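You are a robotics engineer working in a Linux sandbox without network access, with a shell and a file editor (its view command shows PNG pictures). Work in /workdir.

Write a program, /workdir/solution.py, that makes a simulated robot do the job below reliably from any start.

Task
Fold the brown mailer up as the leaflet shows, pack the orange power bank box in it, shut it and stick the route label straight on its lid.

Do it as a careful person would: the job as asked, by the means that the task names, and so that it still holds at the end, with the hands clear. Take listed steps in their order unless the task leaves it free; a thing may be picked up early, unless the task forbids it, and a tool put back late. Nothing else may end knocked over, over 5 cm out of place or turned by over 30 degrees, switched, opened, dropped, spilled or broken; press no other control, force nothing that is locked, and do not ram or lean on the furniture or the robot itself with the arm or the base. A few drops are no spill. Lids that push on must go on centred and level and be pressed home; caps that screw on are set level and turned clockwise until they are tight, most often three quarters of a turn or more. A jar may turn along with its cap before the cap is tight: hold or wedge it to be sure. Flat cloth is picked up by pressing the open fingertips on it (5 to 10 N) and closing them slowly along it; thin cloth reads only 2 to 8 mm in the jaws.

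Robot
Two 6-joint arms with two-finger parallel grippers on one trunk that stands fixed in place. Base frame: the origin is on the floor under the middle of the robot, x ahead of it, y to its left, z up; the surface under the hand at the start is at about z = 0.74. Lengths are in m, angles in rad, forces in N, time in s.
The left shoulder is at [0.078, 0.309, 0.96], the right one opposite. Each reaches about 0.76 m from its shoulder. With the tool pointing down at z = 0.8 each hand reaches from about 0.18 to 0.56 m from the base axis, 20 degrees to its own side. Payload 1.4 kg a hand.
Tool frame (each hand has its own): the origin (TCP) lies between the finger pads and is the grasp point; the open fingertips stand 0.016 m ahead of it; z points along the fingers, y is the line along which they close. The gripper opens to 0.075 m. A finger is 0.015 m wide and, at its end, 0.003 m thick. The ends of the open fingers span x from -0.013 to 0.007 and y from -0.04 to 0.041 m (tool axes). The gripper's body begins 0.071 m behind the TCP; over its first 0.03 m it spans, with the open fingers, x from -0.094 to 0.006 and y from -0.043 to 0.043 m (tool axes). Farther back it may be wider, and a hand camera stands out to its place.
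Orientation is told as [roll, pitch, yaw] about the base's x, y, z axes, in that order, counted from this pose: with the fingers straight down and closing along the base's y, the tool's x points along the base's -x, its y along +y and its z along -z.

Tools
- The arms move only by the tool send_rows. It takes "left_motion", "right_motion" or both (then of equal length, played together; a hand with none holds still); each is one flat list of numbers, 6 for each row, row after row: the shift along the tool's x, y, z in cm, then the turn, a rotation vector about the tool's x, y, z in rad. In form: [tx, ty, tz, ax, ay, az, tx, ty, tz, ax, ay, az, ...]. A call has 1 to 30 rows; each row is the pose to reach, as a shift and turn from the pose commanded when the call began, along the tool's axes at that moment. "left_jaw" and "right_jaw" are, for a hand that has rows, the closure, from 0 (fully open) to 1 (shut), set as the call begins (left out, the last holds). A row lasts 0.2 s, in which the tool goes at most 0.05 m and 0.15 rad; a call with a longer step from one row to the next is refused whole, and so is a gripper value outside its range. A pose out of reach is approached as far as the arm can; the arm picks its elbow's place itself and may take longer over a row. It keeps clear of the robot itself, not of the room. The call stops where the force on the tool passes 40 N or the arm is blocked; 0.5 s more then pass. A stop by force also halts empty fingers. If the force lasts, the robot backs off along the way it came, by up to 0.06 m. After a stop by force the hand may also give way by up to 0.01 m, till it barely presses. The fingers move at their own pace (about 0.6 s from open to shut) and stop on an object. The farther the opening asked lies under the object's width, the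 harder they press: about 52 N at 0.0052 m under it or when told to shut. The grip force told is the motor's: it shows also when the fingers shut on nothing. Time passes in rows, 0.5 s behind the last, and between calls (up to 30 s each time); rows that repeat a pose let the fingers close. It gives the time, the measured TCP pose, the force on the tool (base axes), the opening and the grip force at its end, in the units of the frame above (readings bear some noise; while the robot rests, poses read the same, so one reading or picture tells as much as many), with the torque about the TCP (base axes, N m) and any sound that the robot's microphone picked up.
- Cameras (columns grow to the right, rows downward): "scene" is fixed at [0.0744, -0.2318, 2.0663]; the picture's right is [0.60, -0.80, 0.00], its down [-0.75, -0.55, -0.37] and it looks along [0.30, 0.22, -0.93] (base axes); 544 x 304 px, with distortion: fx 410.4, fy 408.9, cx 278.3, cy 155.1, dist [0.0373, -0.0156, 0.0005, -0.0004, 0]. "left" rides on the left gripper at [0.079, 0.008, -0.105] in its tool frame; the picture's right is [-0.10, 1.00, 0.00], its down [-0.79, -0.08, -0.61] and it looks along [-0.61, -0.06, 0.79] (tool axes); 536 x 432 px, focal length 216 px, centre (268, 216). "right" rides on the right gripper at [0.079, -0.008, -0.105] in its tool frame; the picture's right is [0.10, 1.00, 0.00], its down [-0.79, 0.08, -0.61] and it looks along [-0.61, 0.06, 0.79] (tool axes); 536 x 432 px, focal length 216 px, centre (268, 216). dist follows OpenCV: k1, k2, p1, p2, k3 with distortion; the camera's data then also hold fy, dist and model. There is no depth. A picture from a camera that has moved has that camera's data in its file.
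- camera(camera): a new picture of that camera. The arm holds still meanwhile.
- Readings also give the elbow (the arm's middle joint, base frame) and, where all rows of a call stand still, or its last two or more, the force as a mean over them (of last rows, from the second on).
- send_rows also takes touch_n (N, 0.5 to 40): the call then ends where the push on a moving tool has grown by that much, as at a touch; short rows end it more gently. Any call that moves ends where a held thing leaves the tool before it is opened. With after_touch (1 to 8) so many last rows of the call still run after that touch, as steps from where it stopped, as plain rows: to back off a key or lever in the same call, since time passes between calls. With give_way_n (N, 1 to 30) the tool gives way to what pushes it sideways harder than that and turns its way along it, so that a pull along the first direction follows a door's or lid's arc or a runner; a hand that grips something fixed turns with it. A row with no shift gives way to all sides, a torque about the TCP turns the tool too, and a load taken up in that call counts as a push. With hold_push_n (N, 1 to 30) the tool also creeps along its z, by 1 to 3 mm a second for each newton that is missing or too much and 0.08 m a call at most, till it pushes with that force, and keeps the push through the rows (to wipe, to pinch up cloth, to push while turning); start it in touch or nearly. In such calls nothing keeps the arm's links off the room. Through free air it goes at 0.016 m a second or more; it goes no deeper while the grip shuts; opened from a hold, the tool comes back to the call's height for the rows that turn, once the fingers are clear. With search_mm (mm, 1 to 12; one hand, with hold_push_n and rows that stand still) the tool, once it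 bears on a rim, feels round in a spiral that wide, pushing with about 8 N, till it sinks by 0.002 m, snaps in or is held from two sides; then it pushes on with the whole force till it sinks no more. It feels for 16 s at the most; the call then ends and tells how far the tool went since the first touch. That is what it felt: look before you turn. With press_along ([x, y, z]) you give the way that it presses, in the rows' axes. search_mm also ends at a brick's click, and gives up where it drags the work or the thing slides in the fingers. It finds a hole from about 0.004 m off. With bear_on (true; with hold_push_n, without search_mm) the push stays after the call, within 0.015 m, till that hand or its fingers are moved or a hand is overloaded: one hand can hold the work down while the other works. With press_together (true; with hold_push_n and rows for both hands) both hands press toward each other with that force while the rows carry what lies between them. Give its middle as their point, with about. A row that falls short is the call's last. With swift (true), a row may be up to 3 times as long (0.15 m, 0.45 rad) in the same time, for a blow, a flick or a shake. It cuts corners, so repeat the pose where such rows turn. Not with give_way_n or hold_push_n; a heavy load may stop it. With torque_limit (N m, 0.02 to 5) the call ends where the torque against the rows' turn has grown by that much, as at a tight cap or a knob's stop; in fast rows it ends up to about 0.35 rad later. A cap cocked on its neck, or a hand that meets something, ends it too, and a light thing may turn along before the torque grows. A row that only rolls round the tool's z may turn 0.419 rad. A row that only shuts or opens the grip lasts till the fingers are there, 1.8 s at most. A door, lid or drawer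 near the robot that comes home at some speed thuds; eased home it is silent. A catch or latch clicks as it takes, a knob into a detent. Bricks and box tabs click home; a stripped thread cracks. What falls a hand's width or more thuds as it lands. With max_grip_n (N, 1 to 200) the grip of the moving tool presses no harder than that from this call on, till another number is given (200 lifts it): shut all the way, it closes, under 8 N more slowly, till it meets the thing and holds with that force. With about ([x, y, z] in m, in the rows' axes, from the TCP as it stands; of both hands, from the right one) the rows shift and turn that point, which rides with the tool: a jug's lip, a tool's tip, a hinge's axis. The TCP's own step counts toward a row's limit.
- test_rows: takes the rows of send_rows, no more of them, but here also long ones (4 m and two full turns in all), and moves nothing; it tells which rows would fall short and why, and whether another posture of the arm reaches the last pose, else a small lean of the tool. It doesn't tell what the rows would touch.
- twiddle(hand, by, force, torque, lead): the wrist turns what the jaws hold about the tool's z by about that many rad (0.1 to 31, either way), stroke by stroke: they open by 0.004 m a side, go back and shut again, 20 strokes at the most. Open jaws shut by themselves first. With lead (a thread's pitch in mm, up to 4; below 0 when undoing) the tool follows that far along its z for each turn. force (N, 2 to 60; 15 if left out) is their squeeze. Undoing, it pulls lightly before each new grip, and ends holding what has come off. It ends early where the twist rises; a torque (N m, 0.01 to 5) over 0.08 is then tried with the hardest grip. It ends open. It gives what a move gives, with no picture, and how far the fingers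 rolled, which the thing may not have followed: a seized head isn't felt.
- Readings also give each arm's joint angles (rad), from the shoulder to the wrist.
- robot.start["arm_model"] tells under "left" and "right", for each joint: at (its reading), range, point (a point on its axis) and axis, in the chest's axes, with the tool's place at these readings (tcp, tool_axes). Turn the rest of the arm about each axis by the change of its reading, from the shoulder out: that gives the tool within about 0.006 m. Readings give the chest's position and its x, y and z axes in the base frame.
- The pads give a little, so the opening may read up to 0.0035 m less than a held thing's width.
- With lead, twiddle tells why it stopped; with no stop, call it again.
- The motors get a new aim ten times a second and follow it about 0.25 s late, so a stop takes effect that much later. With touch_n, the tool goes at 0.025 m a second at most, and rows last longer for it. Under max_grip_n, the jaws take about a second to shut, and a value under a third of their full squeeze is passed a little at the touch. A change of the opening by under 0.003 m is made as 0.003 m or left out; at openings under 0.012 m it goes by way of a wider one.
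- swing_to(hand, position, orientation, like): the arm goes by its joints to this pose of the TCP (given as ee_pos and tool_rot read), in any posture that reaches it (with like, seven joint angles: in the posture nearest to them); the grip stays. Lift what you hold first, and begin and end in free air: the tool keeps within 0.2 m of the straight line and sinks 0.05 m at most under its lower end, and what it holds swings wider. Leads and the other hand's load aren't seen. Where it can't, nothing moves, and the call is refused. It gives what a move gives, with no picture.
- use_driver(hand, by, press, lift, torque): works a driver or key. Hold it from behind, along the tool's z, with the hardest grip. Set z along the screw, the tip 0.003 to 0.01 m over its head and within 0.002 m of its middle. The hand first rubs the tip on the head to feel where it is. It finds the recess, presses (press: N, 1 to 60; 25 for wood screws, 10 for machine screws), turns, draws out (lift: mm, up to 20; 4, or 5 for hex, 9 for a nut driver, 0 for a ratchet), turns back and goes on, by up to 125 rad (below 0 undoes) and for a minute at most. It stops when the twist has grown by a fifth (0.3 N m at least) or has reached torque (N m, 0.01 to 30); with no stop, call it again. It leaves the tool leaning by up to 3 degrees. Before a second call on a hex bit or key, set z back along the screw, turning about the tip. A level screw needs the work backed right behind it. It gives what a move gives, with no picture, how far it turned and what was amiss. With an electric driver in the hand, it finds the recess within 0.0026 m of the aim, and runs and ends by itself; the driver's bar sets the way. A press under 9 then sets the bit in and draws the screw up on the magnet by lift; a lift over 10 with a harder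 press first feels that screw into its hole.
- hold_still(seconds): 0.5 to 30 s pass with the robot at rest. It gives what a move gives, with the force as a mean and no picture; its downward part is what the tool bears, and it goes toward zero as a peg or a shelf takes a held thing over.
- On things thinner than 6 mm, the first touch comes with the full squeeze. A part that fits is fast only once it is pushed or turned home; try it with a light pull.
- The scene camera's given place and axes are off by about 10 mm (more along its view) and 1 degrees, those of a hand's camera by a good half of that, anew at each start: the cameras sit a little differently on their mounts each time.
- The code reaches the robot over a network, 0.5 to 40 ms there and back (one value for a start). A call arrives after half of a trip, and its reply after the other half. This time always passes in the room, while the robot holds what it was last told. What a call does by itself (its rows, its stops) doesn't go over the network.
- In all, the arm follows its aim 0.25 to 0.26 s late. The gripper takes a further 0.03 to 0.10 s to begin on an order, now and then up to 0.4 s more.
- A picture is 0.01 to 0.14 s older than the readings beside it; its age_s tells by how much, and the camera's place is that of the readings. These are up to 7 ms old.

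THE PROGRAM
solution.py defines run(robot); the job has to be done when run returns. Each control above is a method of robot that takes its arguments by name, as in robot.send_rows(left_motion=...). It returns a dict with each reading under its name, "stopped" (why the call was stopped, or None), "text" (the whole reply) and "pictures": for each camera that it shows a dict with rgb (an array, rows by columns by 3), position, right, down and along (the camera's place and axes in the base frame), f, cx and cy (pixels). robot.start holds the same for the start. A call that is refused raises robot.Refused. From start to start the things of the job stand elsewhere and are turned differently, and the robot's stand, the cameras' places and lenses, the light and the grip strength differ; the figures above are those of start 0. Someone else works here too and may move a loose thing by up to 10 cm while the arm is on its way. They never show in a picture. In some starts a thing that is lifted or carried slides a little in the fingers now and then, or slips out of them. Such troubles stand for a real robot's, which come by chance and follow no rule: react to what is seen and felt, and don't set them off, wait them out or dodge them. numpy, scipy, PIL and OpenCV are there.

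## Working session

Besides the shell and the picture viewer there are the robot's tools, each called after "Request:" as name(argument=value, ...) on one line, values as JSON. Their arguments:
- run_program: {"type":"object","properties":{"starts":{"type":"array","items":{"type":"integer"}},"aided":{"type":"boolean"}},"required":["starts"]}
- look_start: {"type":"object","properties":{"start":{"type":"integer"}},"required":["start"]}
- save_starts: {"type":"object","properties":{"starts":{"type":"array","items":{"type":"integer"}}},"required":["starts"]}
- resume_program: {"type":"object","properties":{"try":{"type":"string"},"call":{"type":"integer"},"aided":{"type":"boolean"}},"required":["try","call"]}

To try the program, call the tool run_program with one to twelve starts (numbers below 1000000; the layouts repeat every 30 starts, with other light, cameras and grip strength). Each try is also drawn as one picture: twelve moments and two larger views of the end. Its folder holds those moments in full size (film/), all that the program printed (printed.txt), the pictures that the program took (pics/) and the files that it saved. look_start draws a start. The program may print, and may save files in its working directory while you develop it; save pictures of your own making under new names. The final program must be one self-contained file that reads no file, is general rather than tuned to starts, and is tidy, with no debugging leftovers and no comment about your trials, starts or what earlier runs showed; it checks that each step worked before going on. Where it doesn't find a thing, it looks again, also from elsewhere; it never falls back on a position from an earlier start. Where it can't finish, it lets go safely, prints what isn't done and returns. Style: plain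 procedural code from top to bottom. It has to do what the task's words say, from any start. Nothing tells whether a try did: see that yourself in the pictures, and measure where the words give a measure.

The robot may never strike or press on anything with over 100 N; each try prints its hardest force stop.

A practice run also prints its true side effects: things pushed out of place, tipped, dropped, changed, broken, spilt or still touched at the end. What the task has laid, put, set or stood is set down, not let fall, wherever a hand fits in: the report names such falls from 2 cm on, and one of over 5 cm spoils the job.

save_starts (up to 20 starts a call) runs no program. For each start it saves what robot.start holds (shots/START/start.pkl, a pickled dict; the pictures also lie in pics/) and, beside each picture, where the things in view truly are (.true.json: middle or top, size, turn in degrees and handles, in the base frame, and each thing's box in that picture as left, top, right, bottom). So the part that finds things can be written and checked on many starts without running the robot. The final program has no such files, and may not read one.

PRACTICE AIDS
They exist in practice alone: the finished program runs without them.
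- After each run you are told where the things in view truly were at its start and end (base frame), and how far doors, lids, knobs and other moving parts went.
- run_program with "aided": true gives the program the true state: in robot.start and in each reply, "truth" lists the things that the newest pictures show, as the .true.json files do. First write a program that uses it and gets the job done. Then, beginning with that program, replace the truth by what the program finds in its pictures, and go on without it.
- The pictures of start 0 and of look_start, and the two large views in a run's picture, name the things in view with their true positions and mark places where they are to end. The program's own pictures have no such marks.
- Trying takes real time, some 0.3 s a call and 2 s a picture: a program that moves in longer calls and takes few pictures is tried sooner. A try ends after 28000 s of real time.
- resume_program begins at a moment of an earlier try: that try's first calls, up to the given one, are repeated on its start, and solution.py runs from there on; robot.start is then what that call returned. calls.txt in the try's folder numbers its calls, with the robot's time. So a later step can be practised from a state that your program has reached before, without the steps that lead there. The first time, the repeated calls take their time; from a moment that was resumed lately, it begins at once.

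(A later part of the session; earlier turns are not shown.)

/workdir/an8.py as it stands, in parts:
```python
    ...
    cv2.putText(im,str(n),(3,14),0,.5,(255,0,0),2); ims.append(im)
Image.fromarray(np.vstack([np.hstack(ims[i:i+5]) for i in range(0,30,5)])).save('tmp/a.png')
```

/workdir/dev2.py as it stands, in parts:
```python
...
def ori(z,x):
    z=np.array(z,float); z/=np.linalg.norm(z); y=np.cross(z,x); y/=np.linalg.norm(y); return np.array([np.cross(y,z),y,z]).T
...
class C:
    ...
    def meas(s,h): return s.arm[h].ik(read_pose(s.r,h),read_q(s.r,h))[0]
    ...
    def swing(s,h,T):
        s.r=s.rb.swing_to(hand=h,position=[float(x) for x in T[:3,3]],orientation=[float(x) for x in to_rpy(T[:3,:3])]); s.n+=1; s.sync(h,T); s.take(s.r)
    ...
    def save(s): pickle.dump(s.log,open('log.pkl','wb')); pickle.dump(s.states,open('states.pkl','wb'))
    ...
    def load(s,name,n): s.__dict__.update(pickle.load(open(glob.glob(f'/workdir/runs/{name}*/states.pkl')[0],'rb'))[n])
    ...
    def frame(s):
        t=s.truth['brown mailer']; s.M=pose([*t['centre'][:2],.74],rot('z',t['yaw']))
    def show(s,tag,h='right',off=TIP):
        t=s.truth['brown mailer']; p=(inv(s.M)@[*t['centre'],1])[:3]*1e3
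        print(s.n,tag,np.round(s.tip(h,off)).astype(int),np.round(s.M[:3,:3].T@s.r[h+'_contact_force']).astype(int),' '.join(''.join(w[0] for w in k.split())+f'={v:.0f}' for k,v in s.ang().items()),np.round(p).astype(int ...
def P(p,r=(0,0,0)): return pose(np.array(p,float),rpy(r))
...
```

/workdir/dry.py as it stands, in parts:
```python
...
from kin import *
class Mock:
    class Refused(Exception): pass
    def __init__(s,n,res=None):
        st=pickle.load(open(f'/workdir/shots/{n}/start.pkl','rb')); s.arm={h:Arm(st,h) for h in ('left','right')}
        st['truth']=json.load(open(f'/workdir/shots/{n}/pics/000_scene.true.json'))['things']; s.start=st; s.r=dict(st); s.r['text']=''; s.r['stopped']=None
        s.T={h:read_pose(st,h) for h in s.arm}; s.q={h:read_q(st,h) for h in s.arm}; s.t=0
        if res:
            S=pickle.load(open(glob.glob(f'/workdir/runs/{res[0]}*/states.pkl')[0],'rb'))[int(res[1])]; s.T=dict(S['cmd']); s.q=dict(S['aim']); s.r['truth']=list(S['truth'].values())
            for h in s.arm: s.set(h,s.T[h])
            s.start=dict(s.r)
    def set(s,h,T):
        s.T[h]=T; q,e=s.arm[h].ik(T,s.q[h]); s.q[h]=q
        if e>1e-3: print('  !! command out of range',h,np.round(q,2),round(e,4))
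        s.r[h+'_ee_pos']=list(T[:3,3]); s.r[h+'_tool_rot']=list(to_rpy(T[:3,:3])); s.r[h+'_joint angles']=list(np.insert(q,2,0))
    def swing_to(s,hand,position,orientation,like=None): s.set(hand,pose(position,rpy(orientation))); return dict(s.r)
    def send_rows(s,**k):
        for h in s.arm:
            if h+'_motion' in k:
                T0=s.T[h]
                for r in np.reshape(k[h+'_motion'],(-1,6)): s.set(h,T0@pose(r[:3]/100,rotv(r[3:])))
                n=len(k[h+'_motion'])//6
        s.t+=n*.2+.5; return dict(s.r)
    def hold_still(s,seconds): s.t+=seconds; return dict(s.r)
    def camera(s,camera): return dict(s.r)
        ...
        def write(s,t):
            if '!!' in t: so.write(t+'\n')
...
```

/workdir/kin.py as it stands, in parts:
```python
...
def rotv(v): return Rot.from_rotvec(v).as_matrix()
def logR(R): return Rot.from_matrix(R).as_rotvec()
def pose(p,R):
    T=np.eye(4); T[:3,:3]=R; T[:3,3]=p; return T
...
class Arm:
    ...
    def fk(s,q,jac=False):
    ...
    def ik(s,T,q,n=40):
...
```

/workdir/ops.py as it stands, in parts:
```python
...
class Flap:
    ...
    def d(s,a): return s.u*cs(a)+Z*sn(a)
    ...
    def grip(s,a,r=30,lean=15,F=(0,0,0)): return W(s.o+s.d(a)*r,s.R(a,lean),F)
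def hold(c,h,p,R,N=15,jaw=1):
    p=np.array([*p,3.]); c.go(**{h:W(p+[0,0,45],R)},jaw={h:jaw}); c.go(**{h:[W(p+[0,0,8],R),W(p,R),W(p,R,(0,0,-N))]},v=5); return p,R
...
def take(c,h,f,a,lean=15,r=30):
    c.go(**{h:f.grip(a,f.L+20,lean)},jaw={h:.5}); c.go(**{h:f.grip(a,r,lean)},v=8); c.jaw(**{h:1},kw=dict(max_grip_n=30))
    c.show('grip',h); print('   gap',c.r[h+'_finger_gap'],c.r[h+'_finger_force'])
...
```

Request:
run_program(starts=[22], aided=true)

```text
start 22: the program crashed; ended at 32 s after 13 calls; force stops 0; side effects: none; picture: runs/028_start22/film.png
truly, at the start (base frame, m): brown mailer middle [0.358, -0.009, 0.741], turned -56.0 degrees; orange power bank box middle [0.404, 0.321, 0.755], turned 10.0 degrees; brown mailer inside top [0.361, -0.006, 0.743], turned -56.0 degrees; route label middle [0.483, -0.341, 0.815], turned -88.0 degrees; brown mailer left wall top middle [0.274, 0.117, 0.741], turned to -0.0 degrees (shut 90.0, open 0.0); brown mailer left outer wall middle [0.293, 0.09, 0.741], turned to -0.0 degrees (shut 90.0, open 0.0); brown mailer left back ear middle [0.365, 0.125, 0.741], turned to 0.0 degrees (shut 90.0, open 0.0); brown mailer left inner wall middle [0.257, 0.144, 0.741], turned to -0.0 degrees (shut 90.0, open 0.0); brown mailer left front ear middle [0.232, 0.037, 0.741], turned to -0.0 degrees (shut 90.0, open 0.0); brown mailer left lid wing middle [0.437, 0.162, 0.741], turned to 0.0 degrees (shut 90.0, open 0.0); brown mailer back wall middle [0.426, 0.036, 0.741], turned to -0.0 degrees (shut 90.0, open 0.0); brown mailer front wall middle [0.291, -0.053, 0.741], turned to 0.0 degrees (shut 90.0, open 0.0); brown mailer lid middle [0.492, 0.08, 0.741], turned to -0.0 degrees (shut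 90.0, open 0.0); brown mailer tuck flap middle [0.555, 0.122, 0.741], turned to -0.0 degrees (shut 90.0, open 0.0); brown mailer right back ear middle [0.484, -0.054, 0.741], turned to 0.0 degrees (shut 90.0, open 0.0); brown mailer right outer wall middle [0.423, -0.107, 0.741], turned to -0.0 degrees (shut 90.0, open 0.0)
truly, at the end (base frame, m): brown mailer middle [0.358, -0.009, 0.741], turned -56.0 degrees; orange power bank box middle [0.404, 0.321, 0.755], turned 10.0 degrees; brown mailer inside top [0.361, -0.007, 0.743], turned -56.0 degrees; route label middle [0.483, -0.341, 0.815], turned -88.0 degrees; brown mailer front wall middle [0.291, -0.053, 0.742], turned to 0.0 degrees (shut 90.0, open 0.0); brown mailer left front ear middle [0.232, 0.037, 0.742], turned to 0.0 degrees (shut 90.0, open 0.0); brown mailer right front ear middle [0.351, -0.142, 0.742], turned to 0.0 degrees (shut 90.0, open 0.0); brown mailer left back ear middle [0.365, 0.125, 0.742], turned to 0.0 degrees (shut 90.0, open 0.0); brown mailer left outer wall middle [0.293, 0.089, 0.742], turned to 0.0 degrees (shut 90.0, open 0.0); brown mailer right outer wall middle [0.423, -0.107, 0.742], turned to 0.0 degrees (shut 90.0, open 0.0); brown mailer left lid wing middle [0.437, 0.162, 0.742], turned to 0.0 degrees (shut 90.0, open 0.0); brown mailer left wall top middle [0.275, 0.117, 0.742], turned to -0.0 degrees (shut 90.0, open 0.0); brown mailer left inner wall middle [0.257, 0.143, 0.742], turned to -0.0 degrees (shut 90.0, open 0.0); brown mailer right wall top middle [0.442, -0.134, 0.742], turned to -0.0 degrees (shut 90.0, open 0.0); brown mailer back wall middle [0.426, 0.036, 0.741], turned to 0.0 degrees (shut 90.0, open 0.0); brown mailer right inner wall middle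 [0.459, -0.161, 0.742], turned to -0.0 degrees (shut 90.0, open 0.0)
truly, parts that move: brown mailer left wall top turns from 90 (shut) to 0 (open) degrees: -0 at the start, -0 to -0 on the way, -0 at the end; brown mailer left outer wall turns from 90 (shut) to 0 (open) degrees: -0 at the start, -0 to -0 on the way, 0 at the end; brown mailer left back ear turns from 90 (shut) to 0 (open) degrees: 0 at the start, 0 to 0 on the way, 0 at the end; brown mailer left inner wall turns from 90 (shut) to 0 (open) degrees: -0 at the start, -0 to -0 on the way, -0 at the end; brown mailer left front ear turns from 90 (shut) to 0 (open) degrees: -0 at the start, -0 to -0 on the way, 0 at the end; brown mailer left lid wing turns from 90 (shut) to 0 (open) degrees: 0 at the start, 0 to 0 on the way, 0 at the end; brown mailer back wall turns from 90 (shut) to 0 (open) degrees: -0 at the start, -0 to -0 on the way, 0 at the end; brown mailer front wall turns from 90 (shut) to 0 (open) degrees: 0 at the start, 0 to 0 on the way, 0 at the end
5 hold [ 1 34  5] [ 0 -1 16]  [0 0 1] -56.0 0
7 push [  3 -96   9] [ 1  1 -3]  [0 0 1] -56.0 0
8 up [  4 -59  56] [-1 -6  1]  [0 0 1] -56.0 0
9 rel [   1 -103   75] [ 1  6 -2]  [0 0 1] -56.0 0
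Traceback (most recent call last):
  File "solution.py", line 9, in run
    take(c,'right',f,a+10,0); c.frame()
    ~~~~^^^^^^^^^^^^^^^^^^^^
  File "/workdir/ops.py", line 21, in take
    c.go(**{h:f.grip(a,f.L+20,lean)},jaw={h:.5}); c.go(**{h:f.grip(a,r,lean)},v=8); c.jaw(**{h:1},kw=dict(max_grip_n=30))
                                                  ~~~~^^^^^^^^^^^^^^^^^^^^^^^^^^^^
  File "/workdir/dev2.py", line 55, in go
    s.send(path,jaw,**kw)
    ~~~~~~^^^^^^^^^^^^^^^
  File "/workdir/dev2.py", line 74, in send
    if 'out of reach' in s.r['text']: s.save(); raise ValueError([l for l in s.r['text'].split('\n') if 'out of reach' in l])
                                                ^^^^^^^^^^^^^^^^^^^^^^^^^^^^^^^^^^^^^^^^^^^^^^^^^^^^^^^^^^^^^^^^^^^^^^^^^^^^^
ValueError: ["right hand out of reach, approached as far as the arm can: row 2 (row 2: the arm would meet the robot's body; short by 0.003 m and 0.0 rad)"]
```

```bash
cd /workdir; cp solution.py tmp/exp_e1.py
cat > solution.py <<'E'
import sys; sys.path.insert(0,'/workdir')
from ops import *
import time
def run(robot):
    c=C(robot,'start22')
    c.swing('left',P([0.3,0.45,0.95])); c.swing('right',P([0.3,-0.3,0.9]))
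    T0=c.cmd['right']
    rows=[]
    for x in (.34,.3,.26,.22,.18,.14):
        D=inv(T0)@pose([x,-.05,.78],ori((1,0.3,-1),(-1,0,0))); rows+=[*(D[:3,3]*100),*logR(D[:3,:3])]
    t=time.time(); r=robot.test_rows(right_motion=[float(x) for x in rows]); print(time.time()-t, r)
    rows=[]
    for y in (0,.1,.2,.25,.3,.35,.4):
        D=inv(T0)@pose([.3,y,.95],ori((0,1,-1),(-1,0,0))); rows+=[*(D[:3,3]*100),*logR(D[:3,:3])]
    t=time.time(); r=robot.test_rows(right_motion=[float(x) for x in rows]); print(time.time()-t, r['text'])
E
```

```text
(no output)
```

Request:
run_program(starts=[22])

```text
start 22: the program ran to its end; ended at 3 s after 4 calls; force stops 0; side effects: none; picture: runs/029_start22/film.png
truly, at the start (base frame, m): brown mailer middle [0.358, -0.009, 0.741], turned -56.0 degrees; orange power bank box middle [0.404, 0.321, 0.755], turned 10.0 degrees; brown mailer inside top [0.361, -0.006, 0.743], turned -56.0 degrees; route label middle [0.483, -0.341, 0.815], turned -88.0 degrees; brown mailer left wall top middle [0.274, 0.117, 0.741], turned to -0.0 degrees (shut 90.0, open 0.0); brown mailer left outer wall middle [0.293, 0.09, 0.741], turned to -0.0 degrees (shut 90.0, open 0.0); brown mailer left back ear middle [0.365, 0.125, 0.741], turned to 0.0 degrees (shut 90.0, open 0.0); brown mailer left inner wall middle [0.257, 0.144, 0.741], turned to -0.0 degrees (shut 90.0, open 0.0); brown mailer left front ear middle [0.232, 0.037, 0.741], turned to -0.0 degrees (shut 90.0, open 0.0); brown mailer left lid wing middle [0.437, 0.162, 0.741], turned to 0.0 degrees (shut 90.0, open 0.0); brown mailer back wall middle [0.426, 0.036, 0.741], turned to -0.0 degrees (shut 90.0, open 0.0); brown mailer front wall middle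 [0.291, -0.053, 0.741], turned to 0.0 degrees (shut 90.0, open 0.0); brown mailer lid middle [0.492, 0.08, 0.741], turned to -0.0 degrees (shut 90.0, open 0.0); brown mailer tuck flap middle [0.555, 0.122, 0.741], turned to -0.0 degrees (shut 90.0, open 0.0); brown mailer right back ear middle [0.484, -0.054, 0.741], turned to 0.0 degrees (shut 90.0, open 0.0); brown mailer right outer wall middle [0.423, -0.107, 0.741], turned to -0.0 degrees (shut 90.0, open 0.0)
truly, at the end (base frame, m): brown mailer middle [0.358, -0.009, 0.741], turned -56.0 degrees; orange power bank box middle [0.404, 0.321, 0.755], turned 10.0 degrees; brown mailer inside top [0.361, -0.006, 0.743], turned -56.0 degrees; route label middle [0.483, -0.341, 0.815], turned -88.0 degrees; brown mailer right front ear middle [0.351, -0.142, 0.741], turned to -0.0 degrees (shut 90.0, open 0.0); brown mailer right inner wall middle [0.459, -0.161, 0.741], turned to -0.0 degrees (shut 90.0, open 0.0); label feeder middle [0.529, -0.34, 0.777], turned -88.0 degrees; brown mailer right wall top middle [0.442, -0.134, 0.741], turned to -0.0 degrees (shut 90.0, open 0.0); brown mailer right outer wall middle [0.423, -0.107, 0.741], turned to -0.0 degrees (shut 90.0, open 0.0); brown mailer front wall middle [0.291, -0.053, 0.741], turned to 0.0 degrees (shut 90.0, open 0.0); brown mailer right back ear middle [0.484, -0.054, 0.741], turned to 0.0 degrees (shut 90.0, open 0.0); brown mailer left inner wall middle [0.257, 0.144, 0.741], turned to -0.0 degrees (shut 90.0, open 0.0); brown mailer left front ear middle [0.232, 0.037, 0.741], turned to -0.0 degrees (shut 90.0, open 0.0); brown mailer left lid wing middle [0.437, 0.162, 0.741], turned to 0.0 degrees (shut 90.0, open 0.0); brown mailer left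 back ear middle [0.365, 0.125, 0.741], turned to 0.0 degrees (shut 90.0, open 0.0); brown mailer back wall middle [0.426, 0.036, 0.741], turned to -0.0 degrees (shut 90.0, open 0.0)
truly, parts that move: brown mailer left wall top turns from 90 (shut) to 0 (open) degrees: -0 at the start, -0 to -0 on the way, -0 at the end; brown mailer left outer wall turns from 90 (shut) to 0 (open) degrees: -0 at the start, -0 to -0 on the way, -0 at the end; brown mailer left back ear turns from 90 (shut) to 0 (open) degrees: 0 at the start, 0 to 0 on the way, 0 at the end; brown mailer left inner wall turns from 90 (shut) to 0 (open) degrees: -0 at the start, -0 to -0 on the way, -0 at the end; brown mailer left front ear turns from 90 (shut) to 0 (open) degrees: -0 at the start, -0 to -0 on the way, -0 at the end; brown mailer left lid wing turns from 90 (shut) to 0 (open) degrees: 0 at the start, 0 to 0 on the way, 0 at the end; brown mailer back wall turns from 90 (shut) to 0 (open) degrees: -0 at the start, -0 to -0 on the way, -0 at the end; brown mailer front wall turns from 90 (shut) to 0 (open) degrees: 0 at the start, 0 to 0 on the way, 0 at the end
0.11036467552185059 {'stopped': None, 'text': "right hand would fall short: row 2, 3, 4, 5, 6 (row 2: the arm would meet the robot's body; short by 0.023 m and 0.0 rad; no clear posture reaches the last pose from here)", 'right hand would fall short': "row 2, 3, 4, 5, 6 (row 2: the arm would meet the robot's body; short by 0.023 m and 0.0 rad; no clear posture reaches the last pose from here)", 'pictures': {}}
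0.09302663803100586 right hand would fall short: row 5, 6, 7 (row 5: the arm is stretched; short by 0.003 m and 0.0 rad; no clear posture reaches the last pose from here)
```

```bash
cd /workdir; cat > solution.py <<'E'
import sys; sys.path.insert(0,'/workdir')
from ops import *
import time
def run(robot):
    c=C(robot,'start22'); rng=np.random.default_rng(0); arm=c.arm['right']; out=[]
    def rori(tmax):
        t=np.radians(tmax)*np.sqrt(rng.random()); a=rng.uniform(0,6.283); b=rng.uniform(0,6.283)
        return ori((np.sin(t)*np.cos(a),np.sin(t)*np.sin(a),-np.cos(t)),(np.cos(b),np.sin(b),0))
    def batch(tag,gen,N):
        T0=c.cmd['right']; n=0
        while n<N:
            R,p0,p1=gen(); q=c.q['right']; ok=True; rv=logR(R@T0[:3,:3].T)
            for t in (.25,.5,.75,1):
                q,e=arm.ik(pose(T0[:3,3]+(p0-T0[:3,3])*t,rotv(rv*t)@T0[:3,:3]),q,15)
                if e>1e-3: ok=False; break
            if not ok: continue
            rows=[]
            for p in (p0,p1): D=inv(T0)@pose(p,R); rows+=[*(D[:3,3]*100),*logR(D[:3,:3])]
            r=robot.test_rows(right_motion=[float(x) for x in rows]); n+=1
            out.append((tag,R,p0,p1,q,r['text'],c.cmd['left'].copy(),c.meas('left')))
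    c.swing('left',P([0.2,0.6,0.95])); c.swing('right',P([0.4,-0.25,0.85]))
    def g():
        p0=np.array([.44,rng.uniform(-.4,.1),rng.uniform(.75,.95)]); return rori(70),p0,np.array([.1,p0[1]+rng.uniform(-.1,.15),p0[2]])
    batch('body',g,500)
    for TL in (pose([.38,.08,.85],ori((0,0,-1),(-1,0,0))),pose([.4,.0,.82],ori((.3,-.7,-1),(0,1,0)))):
        c.swing('left',TL)
        def g():
            p1=TL[:3,3]+rng.uniform(-1,1,3)*[.12,.02,.06]+[0,.03,0]; return rori(55),p1+[rng.uniform(-.1,.05),-.3,0],p1
        batch('hand',g,250)
    pickle.dump((out,c.arm),open('/workdir/tmp/coll.pkl','wb'))
    import collections,re
    print(collections.Counter((o[0],re.sub(r'[\d.]+','',o[5].split(';')[0])) for o in out))
E
```

```text
(no output)
```

Request:
run_program(starts=[22], aided=true)

```text
start 22: the program ran to its end; ended at 39 s after 1004 calls; force stops 0; side effects: none; picture: runs/030_start22/film.png
truly, at the start (base frame, m): brown mailer middle [0.358, -0.009, 0.741], turned -56.0 degrees; orange power bank box middle [0.404, 0.321, 0.755], turned 10.0 degrees; brown mailer inside top [0.361, -0.006, 0.743], turned -56.0 degrees; route label middle [0.483, -0.341, 0.815], turned -88.0 degrees; brown mailer left wall top middle [0.274, 0.117, 0.741], turned to -0.0 degrees (shut 90.0, open 0.0); brown mailer left outer wall middle [0.293, 0.09, 0.741], turned to -0.0 degrees (shut 90.0, open 0.0); brown mailer left back ear middle [0.365, 0.125, 0.741], turned to 0.0 degrees (shut 90.0, open 0.0); brown mailer left inner wall middle [0.257, 0.144, 0.741], turned to -0.0 degrees (shut 90.0, open 0.0); brown mailer left front ear middle [0.232, 0.037, 0.741], turned to -0.0 degrees (shut 90.0, open 0.0); brown mailer left lid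 wing middle [0.437, 0.162, 0.741], turned to 0.0 degrees (shut 90.0, open 0.0); brown mailer back wall middle [0.426, 0.036, 0.741], turned to -0.0 degrees (shut 90.0, open 0.0); brown mailer front wall middle [0.291, -0.053, 0.741], turned to 0.0 degrees (shut 90.0, open 0.0); brown mailer lid middle [0.492, 0.08, 0.741], turned to -0.0 degrees (shut 90.0, open 0.0); brown mailer tuck flap middle [0.555, 0.122, 0.741], turned to -0.0 degrees (shut 90.0, open 0.0); brown mailer right back ear middle [0.484, -0.054, 0.741], turned to 0.0 degrees (shut 90.0, open 0.0); brown mailer right outer wall middle [0.423, -0.107, 0.741], turned to -0.0 degrees (shut 90.0, open 0.0)
truly, at the end (base frame, m): brown mailer middle [0.358, -0.009, 0.741], turned -56.0 degrees; orange power bank box middle [0.404, 0.321, 0.755], turned 10.0 degrees; brown mailer inside top [0.361, -0.006, 0.743], turned -56.0 degrees; route label middle [0.483, -0.341, 0.815], turned -88.0 degrees; brown mailer back wall middle [0.426, 0.036, 0.741], turned to -0.0 degrees (shut 90.0, open 0.0); brown mailer right back ear middle [0.484, -0.054, 0.741], turned to 0.0 degrees (shut 90.0, open 0.0); brown mailer lid middle [0.492, 0.08, 0.741], turned to -0.0 degrees (shut 90.0, open 0.0); brown mailer right outer wall middle [0.423, -0.107, 0.741], turned to -0.0 degrees (shut 90.0, open 0.0); brown mailer left back ear middle [0.365, 0.125, 0.741], turned to 0.0 degrees (shut 90.0, open 0.0); brown mailer front wall middle [0.291, -0.053, 0.741], turned to 0.0 degrees (shut 90.0, open 0.0); brown mailer left outer wall middle [0.293, 0.09, 0.741], turned to -0.0 degrees (shut 90.0, open 0.0); brown mailer right inner wall middle [0.459, -0.161, 0.741], turned to -0.0 degrees (shut 90.0, open 0.0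); brown mailer right lid wing middle [0.546, -0.002, 0.741], turned to 0.0 degrees (shut 90.0, open 0.0); brown mailer right wall top middle [0.442, -0.134, 0.741], turned to -0.0 degrees (shut 90.0, open 0.0); brown mailer right front ear middle [0.351, -0.142, 0.741], turned to -0.0 degrees (shut 90.0, open 0.0); brown mailer left lid wing middle [0.437, 0.162, 0.741], turned to 0.0 degrees (shut 90.0, open 0.0)
truly, parts that move: brown mailer left wall top turns from 90 (shut) to 0 (open) degrees: -0 at the start, -0 to -0 on the way, -0 at the end; brown mailer left outer wall turns from 90 (shut) to 0 (open) degrees: -0 at the start, -0 to -0 on the way, -0 at the end; brown mailer left back ear turns from 90 (shut) to 0 (open) degrees: 0 at the start, 0 to 0 on the way, 0 at the end; brown mailer left inner wall turns from 90 (shut) to 0 (open) degrees: -0 at the start, -0 to -0 on the way, -0 at the end; brown mailer left front ear turns from 90 (shut) to 0 (open) degrees: -0 at the start, -0 to -0 on the way, -0 at the end; brown mailer left lid wing turns from 90 (shut) to 0 (open) degrees: 0 at the start, 0 to 0 on the way, 0 at the end; brown mailer back wall turns from 90 (shut) to 0 (open) degrees: -0 at the start, -0 to -0 on the way, -0 at the end; brown mailer front wall turns from 90 (shut) to 0 (open) degrees: 0 at the start, 0 to 0 on the way, 0 at the end
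Counter({('body', "right hand would fall short: row  (row : the arm would meet the robot's body"): 370, ('hand', 'right hand would fall short: row  (row : the arm would meet the other arm'): 322, ('hand', 'right hand would fall short: row  (row : joint  at its end ( is at the shoulder)'): 107, ('body', 'right hand would fall short: row  (row : joint  at its end ( is at the shoulder)'): 87, ('hand', 'every row is in reach'): 41, ('body', 'every row is in reach'): 36, ('hand', "right hand would fall short: row ,  (row : the arm would meet the robot's body"): 19, ('body', 'right hand would fall short: row  (row : joint ,  at its end ( is at the shoulder)'): 7, ('hand', "right hand would fall short: row  (row : the arm can't take that pose from this posture"): 4, ('hand', 'right hand would fall short: row ,  (row : the arm would meet the other arm'): 3, ('hand', "right hand would fall short: row  (row : the arm would meet the robot's body"): 2, ('hand', 'right hand would fall short: row  (row : joint ,  at its end ( is at the shoulder)'): 2})
```

```bash
cd /workdir; cat > an9.py <<'E'
import pickle,re
from kin import *
out,arms=pickle.load(open('tmp/coll.pkl','rb')); arm=arms['right']
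B=[];H=[];OK=[]
for tag,R,p0,p1,q,txt,TL,qL in out:
    m=re.search(r'row 2 \(row 2: (.*?); short by ([\d.]+) m and ([\d.]+)',txt)
    if 'every row' in txt: p=p1; why='ok'
    elif not m: continue
    else: why=m[1]; d=(p1-p0)/np.linalg.norm(p1-p0); p=p1-d*float(m[2])
    for t in np.linspace(0,1,5): q,e=arm.ik(pose(p0+(p-p0)*t,R),q)
    T,J,P=arm.fk(q,True)
    rec=(T,q,P,TL,arms['left'].fk(qL,True)[2],tag)
    (B if 'body' in why else H if 'other' in why else OK).append(rec)
pickle.dump((B,H,OK),open('tmp/coll2.pkl','wb'))
print(len(B),len(H),len(OK))
if __name__=='__main__':
    print(np.histogram([b[1][2] for b in B],bins=np.arange(2,3.1,.1)))
    for T,q,P,*_ in B[:28]:
        cam=T[:3,3]+T[:3,:3]@[.079,-.008,-.105]; wc=T[:3,3]+T[:3,:3]@[-.044,0,-.166]
        print(np.round(q,2),'tcp',np.round(T[:3,3]*1e3).astype(int),'cam',np.round(cam*1e3).astype(int),'wc',np.round(wc*1e3).astype(int))
    print(np.round(B[0][2],3))
E
python an9.py
```

```text
371 322 284
(array([19, 17, 26, 48, 43, 37, 45, 32, 22, 17]), array([2. , 2.1, 2.2, 2.3, 2.4, 2.5, 2.6, 2.7, 2.8, 2.9, 3. ]))
[ 1.13  0.5   1.98  0.53  1.78 -0.85] tcp [269 -17 804] cam [280 -90 913] wc [213  19 962]
[ 1.28  0.19  2.34  0.76  2.46 -0.4 ] tcp [ 251 -152  896] cam [ 180 -188 1001] wc [132 -61 980]
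[ 0.91  0.83  2.48 -1.2   1.4  -1.47] tcp [345  39 757] cam [372 -82 802] wc [244 -66 848]
[ 0.6  -0.23  2.62  0.55  1.53 -0.47] tcp [ 217 -210  835] cam [ 173 -297  922] wc [ 213 -195 1006]
[ 1.25  0.58  2.35 -0.3   2.74 -0.44] tcp [308 -68 827] cam [ 200 -135  863] wc [160  -6 888]
[0.56 0.37 2.29 0.85 1.55 1.81] tcp [ 210 -152  790] cam [210 -61 885] wc [ 276 -164  948]
[ 0.39 -0.94  2.63  0.73  1.39 -0.41] tcp [ 227 -218  938] cam [ 141 -314  965] wc [ 159 -260 1090]
[ 0.53 -0.07  2.41  0.96  2.72  0.43] tcp [ 266 -347  945] cam [ 151 -291  976] wc [ 239 -196 1022]
[ 1.29  0.4   2.82 -1.07  2.36 -1.2 ] tcp [282 -60 853] cam [ 229 -169  905] wc [123 -82 914]
[1.04 0.56 1.95 0.31 1.28 0.58] tcp [194  72 795] cam [139 -14 878] wc [249  25 951]
[-0.21 -0.04  2.54  0.78  1.88  1.21] tcp [ 208 -343  823] cam [ 205 -241  905] wc [ 249 -340  990]
[ 1.02  0.83  2.36 -1.09  2.15  1.68] tcp [352  74 775] cam [226 106 798] wc [231 -20 853]
[ 1.41  0.86  1.33  1.11  2.56 -1.02] tcp [283  80 912] cam [ 233   72 1034] wc [131 137 968]
[1.18 0.12 2.28 0.05 1.57 0.12] tcp [201  53 868] cam [150 -65 898] wc [ 178  -16 1024]
[ 0.69  0.1   2.97 -1.11  1.79  1.02] tcp [324 -82 870] cam [193 -81 859] wc [ 209 -177  955]
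[ 0.86 -0.08  2.46  1.04  2.04  0.94] tcp [ 172 -238  866] cam [  75 -197  944] wc [ 185 -156 1016]
[-0.6  -0.11  2.9   0.04  0.71  0.23] tcp [ 255 -273  833] cam [ 133 -277  882] wc [ 188 -387  943]
[1.26 0.72 1.78 0.28 2.75 0.69] tcp [323  52 835] cam [195  29 810] wc [186  96 930]
[ 0.56  0.35  2.78 -0.75  1.64  0.84] tcp [ 320 -112  769] cam [ 193 -120  802] wc [ 251 -181  910]
[1.19 0.14 2.21 0.81 2.   0.04] tcp [ 207 -116  867] cam [ 142 -173  966] wc [ 162  -47 1018]
[ 1.15  0.06  2.8  -0.63  1.85 -0.67] tcp [256 -40 838] cam [ 227 -165  864] wc [ 150 -100  959]
[ 0.12 -1.1   2.91  0.32  0.82  0.41] tcp [ 214 -154  948] cam [ 102 -222  934] wc [ 159 -288 1040]
[ 1.4   0.82  1.44  1.41  2.48 -0.05] tcp [246 -13 902] cam [ 166  -30 1005] wc [131  97 965]
[ 0.2   0.47  2.84 -1.05  0.83  0.44] tcp [ 303 -122  795] cam [ 194 -196  799] wc [ 270 -257  897]
[ 0.58 -0.56  2.55  0.59  1.63  0.27] tcp [ 243 -177  913] cam [ 131 -228  959] wc [ 200 -208 1076]
[ 0.09 -0.93  2.99  0.56  0.84  1.36] tcp [ 176 -146  905] cam [  93 -167 1004] wc [ 150 -292  992]
[ 0.42  0.69  2.39  0.4   2.32 -0.  ] tcp [ 250 -339  753] cam [ 180 -299  857] wc [ 279 -203  853]
[ 1.19 -0.36  2.62  1.2   2.45  1.49] tcp [ 185 -258  896] cam [  59 -220  907] wc [ 109 -178 1028]
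[[ 0.06  -0.3    0.919]
 [ 0.069 -0.282  0.96 ]
 [ 0.123 -0.168  1.192]
 [ 0.208  0.011  1.036]
 [ 0.229  0.055  0.967]
 [ 0.221  0.02   0.928]]
```

```bash
cd /workdir; cat > an10.py <<'E'
import pickle
from kin import *
from scipy.optimize import least_squares
B,H,OK=pickle.load(open('tmp/coll2.pkl','rb'))
def pts(T,P,S):
    a=T[:3,3]+S[:,:3]@T[:3,:3].T
    return np.vstack([a,P[3],(P[2]+P[3])/2*.6+P[3]*.4])
S0=np.array([[0,0,0,.04],[0,0,-.04,.05],[.079,0,-.105,.04],[-.05,0,-.085,.06],[-.044,0,-.166,.05],[0,0,-.1,.06]]); r0=[.05,.05]
def body(X,b):
    d=np.stack([X[...,0]-b[0],np.abs(X[...,1])-b[1]],-1); d1=np.linalg.norm(np.maximum(d,0),axis=-1)+np.minimum(d.max(-1),0)-b[2]
    d=np.stack([np.hypot(X[...,0]-b[3],np.abs(X[...,1])-b[4])-b[5],X[...,2]-b[6]],-1); d2=np.linalg.norm(np.maximum(d,0),axis=-1)+np.minimum(d.max(-1),0)
    return np.minimum(d1,d2)
b0=np.array([.08,.08,.05,.06,.3,.06,1.0]); n=S0.size
def ev(x,recs,kind):
    S=x[:n].reshape(-1,4); r=np.r_[S[:,3],x[n:n+2]]; b=x[n+2:]
    X=np.array([pts(T,P,S) for T,q,P,*_ in recs])
    if kind=='b': return (body(X,b)-r).min(1)
    Y=np.array([pts(TL,PL,S*[1,-1,1,1]) for T,q,P,TL,PL,_ in recs])
    return (np.linalg.norm(X[:,:,None]-Y[:,None],axis=-1)-r[:,None]-r).min((1,2))
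x0=np.r_[S0.ravel(),r0,b0]
B=[b for b in B if b[1][2]<2.8]
for kind,D in (('b',B),('h',H)):
    f=lambda x:np.r_[ev(x,D,kind),np.minimum(ev(x,OK,kind),0),(x-x0)*.15]
    x=least_squares(f,x0,loss='soft_l1',f_scale=.004,max_nfev=40).x; e=ev(x,D,kind)
    print(kind,np.round(np.percentile(e,[1,5,25,50,75,95,99])*1e3),np.round(ev(x,OK,kind).min()*1e3)); print(np.round(x[:n].reshape(-1,4)*1e3),np.round(x[n:]*1e3))
    np.save(f'tmp/coll_{kind}.npy',x)
B=pickle.load(open('tmp/coll2.pkl','rb'))[0]; x=np.load('tmp/coll_b.npy'); e=ev(x,B,'b')
print([(round(b[1][2],2),round(b[1][3],1),int(v*1e3)) for b,v in zip(B,e) if v>.012])
E
python an10.py
```

```text
b [-53. -25.  -4.   1.   8.  39.  64.] -25.0
[[ -14.  -21.   27.   75.]
 [ -33.   97.  -87.   69.]
 [  95.   34. -124.   68.]
 [-186.    6. -106.   70.]
 [ -95.   -2. -164.   70.]
 [  -5.  -61. -101.   66.]] [ 65.  69. 341.  24. -83.  61. 304.  61. 880.]
h [-27. -17.  -6.   0.   8.  22.  37.] -15.0
[[ -11.   25.   -3.   10.]
 [   5.   -8.  -38.   12.]
 [  97.   11.  -87.    8.]
 [ -82.    7.  -75.   17.]
 [ -49.   -4. -179.   70.]
 [ -59.   58.  -51.   12.]] [  59.   25.   80.   80.   50.   60.  300.   60. 1000.]
[(np.float64(2.29), np.float64(0.8), 22), (np.float64(2.63), np.float64(0.7), 15), (np.float64(2.82), np.float64(-1.1), 17), (np.float64(2.97), np.float64(-1.1), 42), (np.float64(2.78), np.float64(-0.7), 58), (np.float64(2.91), np.float64(0.3), 18), (np.float64(2.84), np.float64(-1.0), 26), (np.float64(2.55), np.float64(0.6), 36), (np.float64(2.39), np.float64(0.9), 32), (np.float64(2.48), np.float64(1.2), 13), (np.float64(2.1), np.float64(0.1), 13), (np.float64(2.81), np.float64(0.5), 18), (np.float64(2.6), np.float64(0.1), 36), (np.float64(2.4), np.float64(0.9), 42), (np.float64(2.71), np.float64(-0.3), 13), (np.float64(2.54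), np.float64(0.4), 41), (np.float64(2.56), np.float64(0.4), 46), (np.float64(1.98), np.float64(1.1), 54), (np.float64(2.34), np.float64(0.9), 42), (np.float64(2.45), np.float64(0.8), 34), (np.float64(2.22), np.float64(-0.5), 17), (np.float64(2.58), np.float64(-0.8), 12), (np.float64(2.45), np.float64(0.8), 12), (np.float64(2.6), np.float64(-0.7), 32), (np.float64(2.64), np.float64(-0.0), 66), (np.float64(2.94), np.float64(-0.5), 33), (np.float64(2.7), np.float64(0.2), 33), (np.float64(2.06), np.float64(1.1), 28), (np.float64(2.53), np.float64(-0.0), 17), (np.float64(2.49), np.float64(1.0), 22), (np.float64(2.63), np.float64(1.1), 12), (np.float64(1.91), np.float64(1.4), 44), (np.float64(2.01), np.float64(1.0), 65), (np.float64(2.59), np.float64(0.3), 31), (np.float64(2.79), np.float64(-1.5), 17), (np.float64(2.18), np.float64(-0.0), 15), (np.float64(2.56), np.float64(-0.6), 13), (np.float64(2.83), np.float64(0.1), 30), (np.float64(2.22), np.float64(0.8), 23), (np.float64(1.94), np.float64(1.2), 66), (np.float64(2.53), np.float64(1.1), 16), (np.float64(2.8), np.float64(-0.6), 48), (np.float64(2.28), np.float64(1.1), 22), (np.float64(2.87), np.float64(-0.6), 26), (np.float64(2.76), np.float64(-1.5), 27), (np.float64(2.37), np.float64(-0.6), 30), (np.float64(2.68), np.float64(1.2), 22), (np.float64(2.77), np.float64(-0.4), 38), (np.float64(2.39), np.float64(0.8), 41), (np.float64(2.52), np.float64(1.1), 20), (np.float64(2.68), np.float64(0.4), 33), (np.float64(2.42), np.float64(1.3), 21), (np.float64(2.7), np.float64(-0.2), 38), (np.float64(1.33), np.float64(1.5), 12), (np.float64(3.03), np.float64(-0.6), 40), (np.float64(2.37), np.float64(0.8), 41), (np.float64(2.09), np.float64(0.9), 32), (np.float64(2.95), np.float64(-1.2), 12), (np.float64(1.87), np.float64(1.0), 14),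 (np.float64(2.65), np.float64(-1.0), 13), (np.float64(2.46), np.float64(0.2), 69), (np.float64(2.44), np.float64(0.8), 51), (np.float64(2.57), np.float64(1.3), 34), (np.float64(2.54), np.float64(0.6), 21), (np.float64(2.66), np.float64(0.9), 17), (np.float64(2.56), np.float64(0.2), 24), (np.float64(2.76), np.float64(-0.1), 35), (np.float64(2.63), np.float64(-0.3), 22), (np.float64(2.49), np.float64(-0.2), 14), (np.float64(2.75), np.float64(-1.0), 32), (np.float64(2.39), np.float64(0.1), 17), (np.float64(2.95), np.float64(-0.4), 28), (np.float64(2.78), np.float64(-1.1), 36), (np.float64(2.41), np.float64(0.9), 18), (np.float64(2.56), np.float64(-0.5), 51)]
```

```bash
cd /workdir; cat > an10.py <<'E'
import pickle,cv2
from kin import *
B,H,OK=pickle.load(open('tmp/coll2.pkl','rb'))
def box(a,b,n): return np.stack(np.meshgrid(*[np.linspace(a[i],b[i],n[i]) for i in range(3)]),-1).reshape(-1,3)
PC=np.vstack([box((-6,-40,16),(5,40,16),(2,2,1)),box((-40,-50,-24),(6,50,-24),(2,2,1)),box((-98,-60,-63),(6,60,-50),(4,4,2)),box((-75,-35,-190),(-14,35,-100),(3,3,3)),box((67,-20,-120),(91,4,-93),(2,2,2))])/1e3
im=np.full((500,1200,3),255,np.uint8)
for T,q,P,*_ in B:
    X=np.vstack([T[:3,3]+PC@T[:3,:3].T]); p=X[np.argmin(X[:,0])]
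    col=tuple(int(v) for v in cv2.applyColorMap(np.uint8([[np.clip((p[0]-.04)/.18,0,1)*255]]),cv2.COLORMAP_JET)[0,0])
    cv2.circle(im,(int((p[1]+.5)*800),int((1.2-p[2])*900)),4,col,-1)
    col=tuple(int(v) for v in cv2.applyColorMap(np.uint8([[np.clip((p[2]-.72)/.36,0,1)*255]]),cv2.COLORMAP_JET)[0,0])
    cv2.circle(im,(600+int((p[1]+.5)*800),int((.3-p[0])*1600)),4,col,-1)
for y in np.arange(-.4,.21,.1):
    for o in (0,600): cv2.putText(im,f'{y:.1f}',(o+int((y+.5)*800)-10,495),0,.4,(0,0,0))
for z in np.arange(.7,1.2,.1): cv2.putText(im,f'z{z:.1f}',(0,int((1.2-z)*900)),0,.4,(0,0,0))
for x in np.arange(0,.3,.05): cv2.putText(im,f'x{x:.2f}',(590,int((.3-x)*1600)),0,.4,(0,0,0))
cv2.imwrite('tmp/a.png',im)
d=[]
for T,q,P,TL,PL,_ in H:
    X=T[:3,3]+PC@T[:3,:3].T; Y=TL[:3,3]+(PC*[1,-1,1])@TL[:3,:3].T
    d.append(np.linalg.norm(X[:,None]-Y,axis=-1).min())
print(np.round(np.percentile(d,[1,5,25,50,75,95,99])*1e3))
E
python an10.py
```

```text
[ 3.  4.  7. 12. 22. 46. 57.]
```

View /workdir/tmp/a.png

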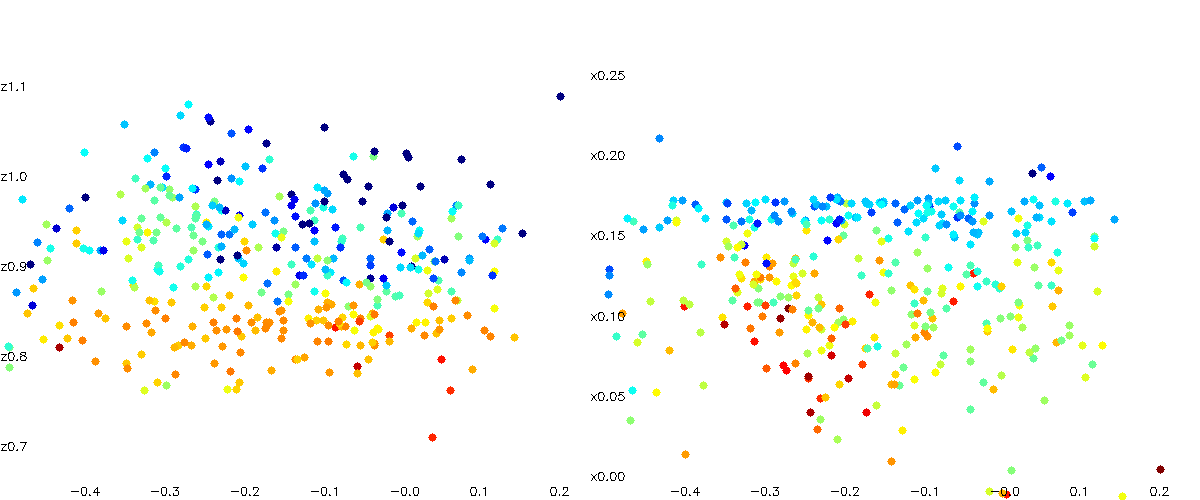

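```bash
cd /workdir
python - <<'E'
s=open('dry.py').read()
s=s.replace("class Mock:","""def box(a,b,n): return np.stack(np.meshgrid(*[np.linspace(a[i],b[i],n[i]) for i in range(3)]),-1).reshape(-1,3)
PC=np.vstack([box((-6,-20,16),(5,20,16),(2,2,1)),box((-40,-30,-24),(6,30,-24),(2,2,1)),box((-98,-45,-95),(6,45,-55),(6,5,3)),box((-75,-32,-200),(-14,32,-100),(4,4,6)),box((67,-15,-120),(91,15,-93),(2,2,2))])/1e3
class Mock:""")
s=s.replace("        s.r[h+'_ee_pos']=","""        X=T[:3,3]+PC@T[:3,:3].T; o=s.T['left' if h=='right' else 'right']; Y=o[:3,3]+PC@o[:3,:3].T
        b=np.maximum(X[:,0]-.178,X[:,2]-.875).min(); d=np.linalg.norm(X[:,None]-Y,axis=-1).min()
        if b<0 or q[2]>2.8 or d<.02: s.warn(f'{h} body {b:.3f} q4 {q[2]:.2f} hands {d:.3f}')
        s.r[h+'_ee_pos']=""")
s=s.replace("print('  !! command out of range',h,np.round(q,2),round(e,4))","s.warn(f'range {h} {np.round(q,2)} {e:.3f}')")
s=s.replace("    def swing_to","""    seen=set()
    def warn(s,t):
        import traceback; l=str([f.lineno for f in traceback.extract_stack() if 'solution' in f.filename])
        if l not in s.seen: s.seen.add(l); print('!!',l+t) if 0 else sys.stdout.write('!! '+l+t)
    def swing_to""")
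open('dry.py','w').write(s)
s=open('tmp/exp_e1.py').read()
s=s.replace("Flap('front wall',(-1,0,0))","Flap('front wall',(-1,0,0),-25)").replace("hold(c,'left',(0,35)","hold(c,'left',(25,35)")
s=s.replace("take(c,'right',f,a+10,0); c.frame()","c.go(right=W(f.o+f.d(a)*f.L+[0,0,40],f.R(70,0)),jaw={'right':.3}); c.go(right=W(f.o+f.d(a)*f.L-f.d(70)*25,f.R(70,0)),v=8); c.jaw(right=1,kw=dict(max_grip_n=30)); c.go(right=f.grip(70,lean=0)); c.show('grip')")
s=s.replace("    c.go(right=[f.grip(b,lean=0,F=(0,0,-1)) for b in (50,60)]); c.show('60')\n","").replace("f.grip(60,lean=0),(390,-30),0); c.go(right=f.grip(45,lean=0)); c.jaw(right=.5); c.go(right=f.grip(45,100,0))","f.grip(70,lean=0),(400,-30),0); c.jaw(right=.3); c.go(right=f.grip(70,100,0))")
open('solution.py','w').write(s)
E
python dry.py 22
```

```text
Traceback (most recent call last):
  File "/workdir/dry.py", line 5, in <module>
    class Mock:
  File "/workdir/dry.py", line 22, in Mock
    seen=set()
TypeError: Mock.set() missing 3 required positional arguments: 's', 'h', and 'T'
```

```bash
cd /workdir; sed -i 's/seen=set()/seen={0}/' dry.py; python dry.py 22
```

```text
!! [7]right body 0.062 q4 2.45 hands 0.016
dry end t=56
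```

```bash
cd /workdir; sed -i 's/ori((.4,-.15,-1),(-1,0,0)),12/ori((.3,-.35,-1),(-1,0,0)),12/' solution.py; python dry.py 22
```

```text
dry end t=56
```

Request:
run_program(starts=[22], aided=true)

```text
start 22: the program crashed; ended at 52 s after 21 calls; force stops 0; side effects: post box is still touched; picture: runs/031_start22/film.png
truly, at the start (base frame, m): brown mailer middle [0.358, -0.009, 0.741], turned -56.0 degrees; orange power bank box middle [0.404, 0.321, 0.755], turned 10.0 degrees; brown mailer inside top [0.361, -0.006, 0.743], turned -56.0 degrees; route label middle [0.483, -0.341, 0.815], turned -88.0 degrees; brown mailer left wall top middle [0.274, 0.117, 0.741], turned to -0.0 degrees (shut 90.0, open 0.0); brown mailer left outer wall middle [0.293, 0.09, 0.741], turned to -0.0 degrees (shut 90.0, open 0.0); brown mailer left back ear middle [0.365, 0.125, 0.741], turned to 0.0 degrees (shut 90.0, open 0.0); brown mailer left inner wall middle [0.257, 0.144, 0.741], turned to -0.0 degrees (shut 90.0, open 0.0); brown mailer left front ear middle [0.232, 0.037, 0.741], turned to -0.0 degrees (shut 90.0, open 0.0); brown mailer left lid wing middle [0.437, 0.162, 0.741], turned to 0.0 degrees (shut 90.0, open 0.0); brown mailer back wall middle [0.426, 0.036, 0.741], turned to -0.0 degrees (shut 90.0, open 0.0); brown mailer front wall middle [0.291, -0.053, 0.741], turned to 0.0 degrees (shut 90.0, open 0.0); brown mailer lid middle [0.492, 0.08, 0.741], turned to -0.0 degrees (shut 90.0, open 0.0); brown mailer tuck flap middle [0.555, 0.122, 0.741], turned to -0.0 degrees (shut 90.0, open 0.0); brown mailer right back ear middle [0.484, -0.054, 0.741], turned to 0.0 degrees (shut 90.0, open 0.0); brown mailer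 right outer wall middle [0.423, -0.107, 0.741], turned to -0.0 degrees (shut 90.0, open 0.0)
truly, at the end (base frame, m): brown mailer middle [0.358, -0.008, 0.741], turned -56.0 degrees; orange power bank box middle [0.404, 0.321, 0.755], turned 10.0 degrees; brown mailer inside top [0.362, -0.006, 0.743], turned -56.0 degrees; route label middle [0.483, -0.341, 0.815], turned -88.0 degrees; brown mailer front wall middle [0.291, -0.053, 0.742], turned to 0.0 degrees (shut 90.0, open 0.0); brown mailer left front ear middle [0.233, 0.037, 0.742], turned to 0.0 degrees (shut 90.0, open 0.0); brown mailer right front ear middle [0.352, -0.142, 0.742], turned to 0.0 degrees (shut 90.0, open 0.0); brown mailer left outer wall middle [0.293, 0.09, 0.742], turned to 0.0 degrees (shut 90.0, open 0.0); brown mailer back wall middle [0.426, 0.037, 0.742], turned to 0.0 degrees (shut 90.0, open 0.0); brown mailer right outer wall middle [0.424, -0.107, 0.742], turned to 0.0 degrees (shut 90.0, open 0.0); brown mailer left wall top middle [0.275, 0.117, 0.742], turned to -0.0 degrees (shut 90.0, open 0.0); brown mailer right wall top middle [0.442, -0.134, 0.742], turned to -0.0 degrees (shut 90.0, open 0.0); brown mailer left back ear middle [0.365, 0.125, 0.742], turned to 0.0 degrees (shut 90.0, open 0.0); brown mailer right back ear middle [0.484, -0.054, 0.742], turned to 0.0 degrees (shut 90.0, open 0.0); brown mailer left lid wing middle [0.438, 0.163, 0.742], turned to 0.0 degrees (shut 90.0, open 0.0); brown mailer left inner wall middle [0.257, 0.144, 0.742], turned to -0.0 degrees (shut 90.0, open 0.0)
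truly, parts that move: brown mailer left wall top turns from 90 (shut) to 0 (open) degrees: -0 at the start, -0 to -0 on the way, -0 at the end; brown mailer left outer wall turns from 90 (shut) to 0 (open) degrees: -0 at the start, -0 to -0 on the way, 0 at the end; brown mailer left back ear turns from 90 (shut) to 0 (open) degrees: 0 at the start, 0 to 0 on the way, 0 at the end; brown mailer left inner wall turns from 90 (shut) to 0 (open) degrees: -0 at the start, -0 to -0 on the way, -0 at the end; brown mailer left front ear turns from 90 (shut) to 0 (open) degrees: -0 at the start, -0 to -0 on the way, 0 at the end; brown mailer left lid wing turns from 90 (shut) to 0 (open) degrees: 0 at the start, 0 to 0 on the way, 0 at the end; brown mailer back wall turns from 90 (shut) to 0 (open) degrees: -0 at the start, -0 to -0 on the way, 0 at the end; brown mailer front wall turns from 90 (shut) to 0 (open) degrees: 0 at the start, 0 to 0 on the way, 0 at the end
5 hold [26 32  4] [ 2  1 16]  [0 0 1] -56.0 0
7 push [ 28 -92   9] [-1  1 -4]  [0 0 1] -56.0 0
8 up [ 32 -60  56] [-2 -6  1]  [0 0 1] -56.0 0
9 rel [  24 -103   75] [ 2  6 -2]  [0 0 1] -56.0 0
15 grip [ 23 -53  36] [-1 -4  2]  [0 0 2] -56.0 0
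16 carried [ 30 -60  34] [-8 -1  1]  [-42  21   2] -56.0 0
19 out [ 28 -85  94] [-1  1 -4]  [-42  21   2] -56.0 0
21 hold [  1 -20   9] [-2 -3 16]  [-1  1  1] -56.0 0
Traceback (most recent call last):
  File "solution.py", line 13, in run
    f=Flap('tuck flap',(-1,0,0)); lift(c,'left',f,top=45)
                                  ~~~~^^^^^^^^^^^^^^^^^^^
  File "/workdir/ops.py", line 17, in lift
    c.go(**{h:A(L+18,30)},jaw={h:0}); c.go(**{h:[A(L+13,8),A(L+11,0,0,-3),A(L-15,0,0,-3),A(L,0,-F,-3)]},v=4); c.show('push',h,off)
    ~~~~^^^^^^^^^^^^^^^^^^^^^^^^^^^^
  File "/workdir/dev2.py", line 52, in go
    if e>1e-3: s.save(); raise ValueError(f'unreachable {h} wp{i} {p0+d*t} {q} {e}')
                         ^^^^^^^^^^^^^^^^^^^^^^^^^^^^^^^^^^^^^^^^^^^^^^^^^^^^^^^^^^^
ValueError: unreachable left wp0 [0.5236 0.1636 0.8058] [ 0.2729  1.4585  0.0349  1.5359  1.2316 -0.7183] 0.052495086412913415
```

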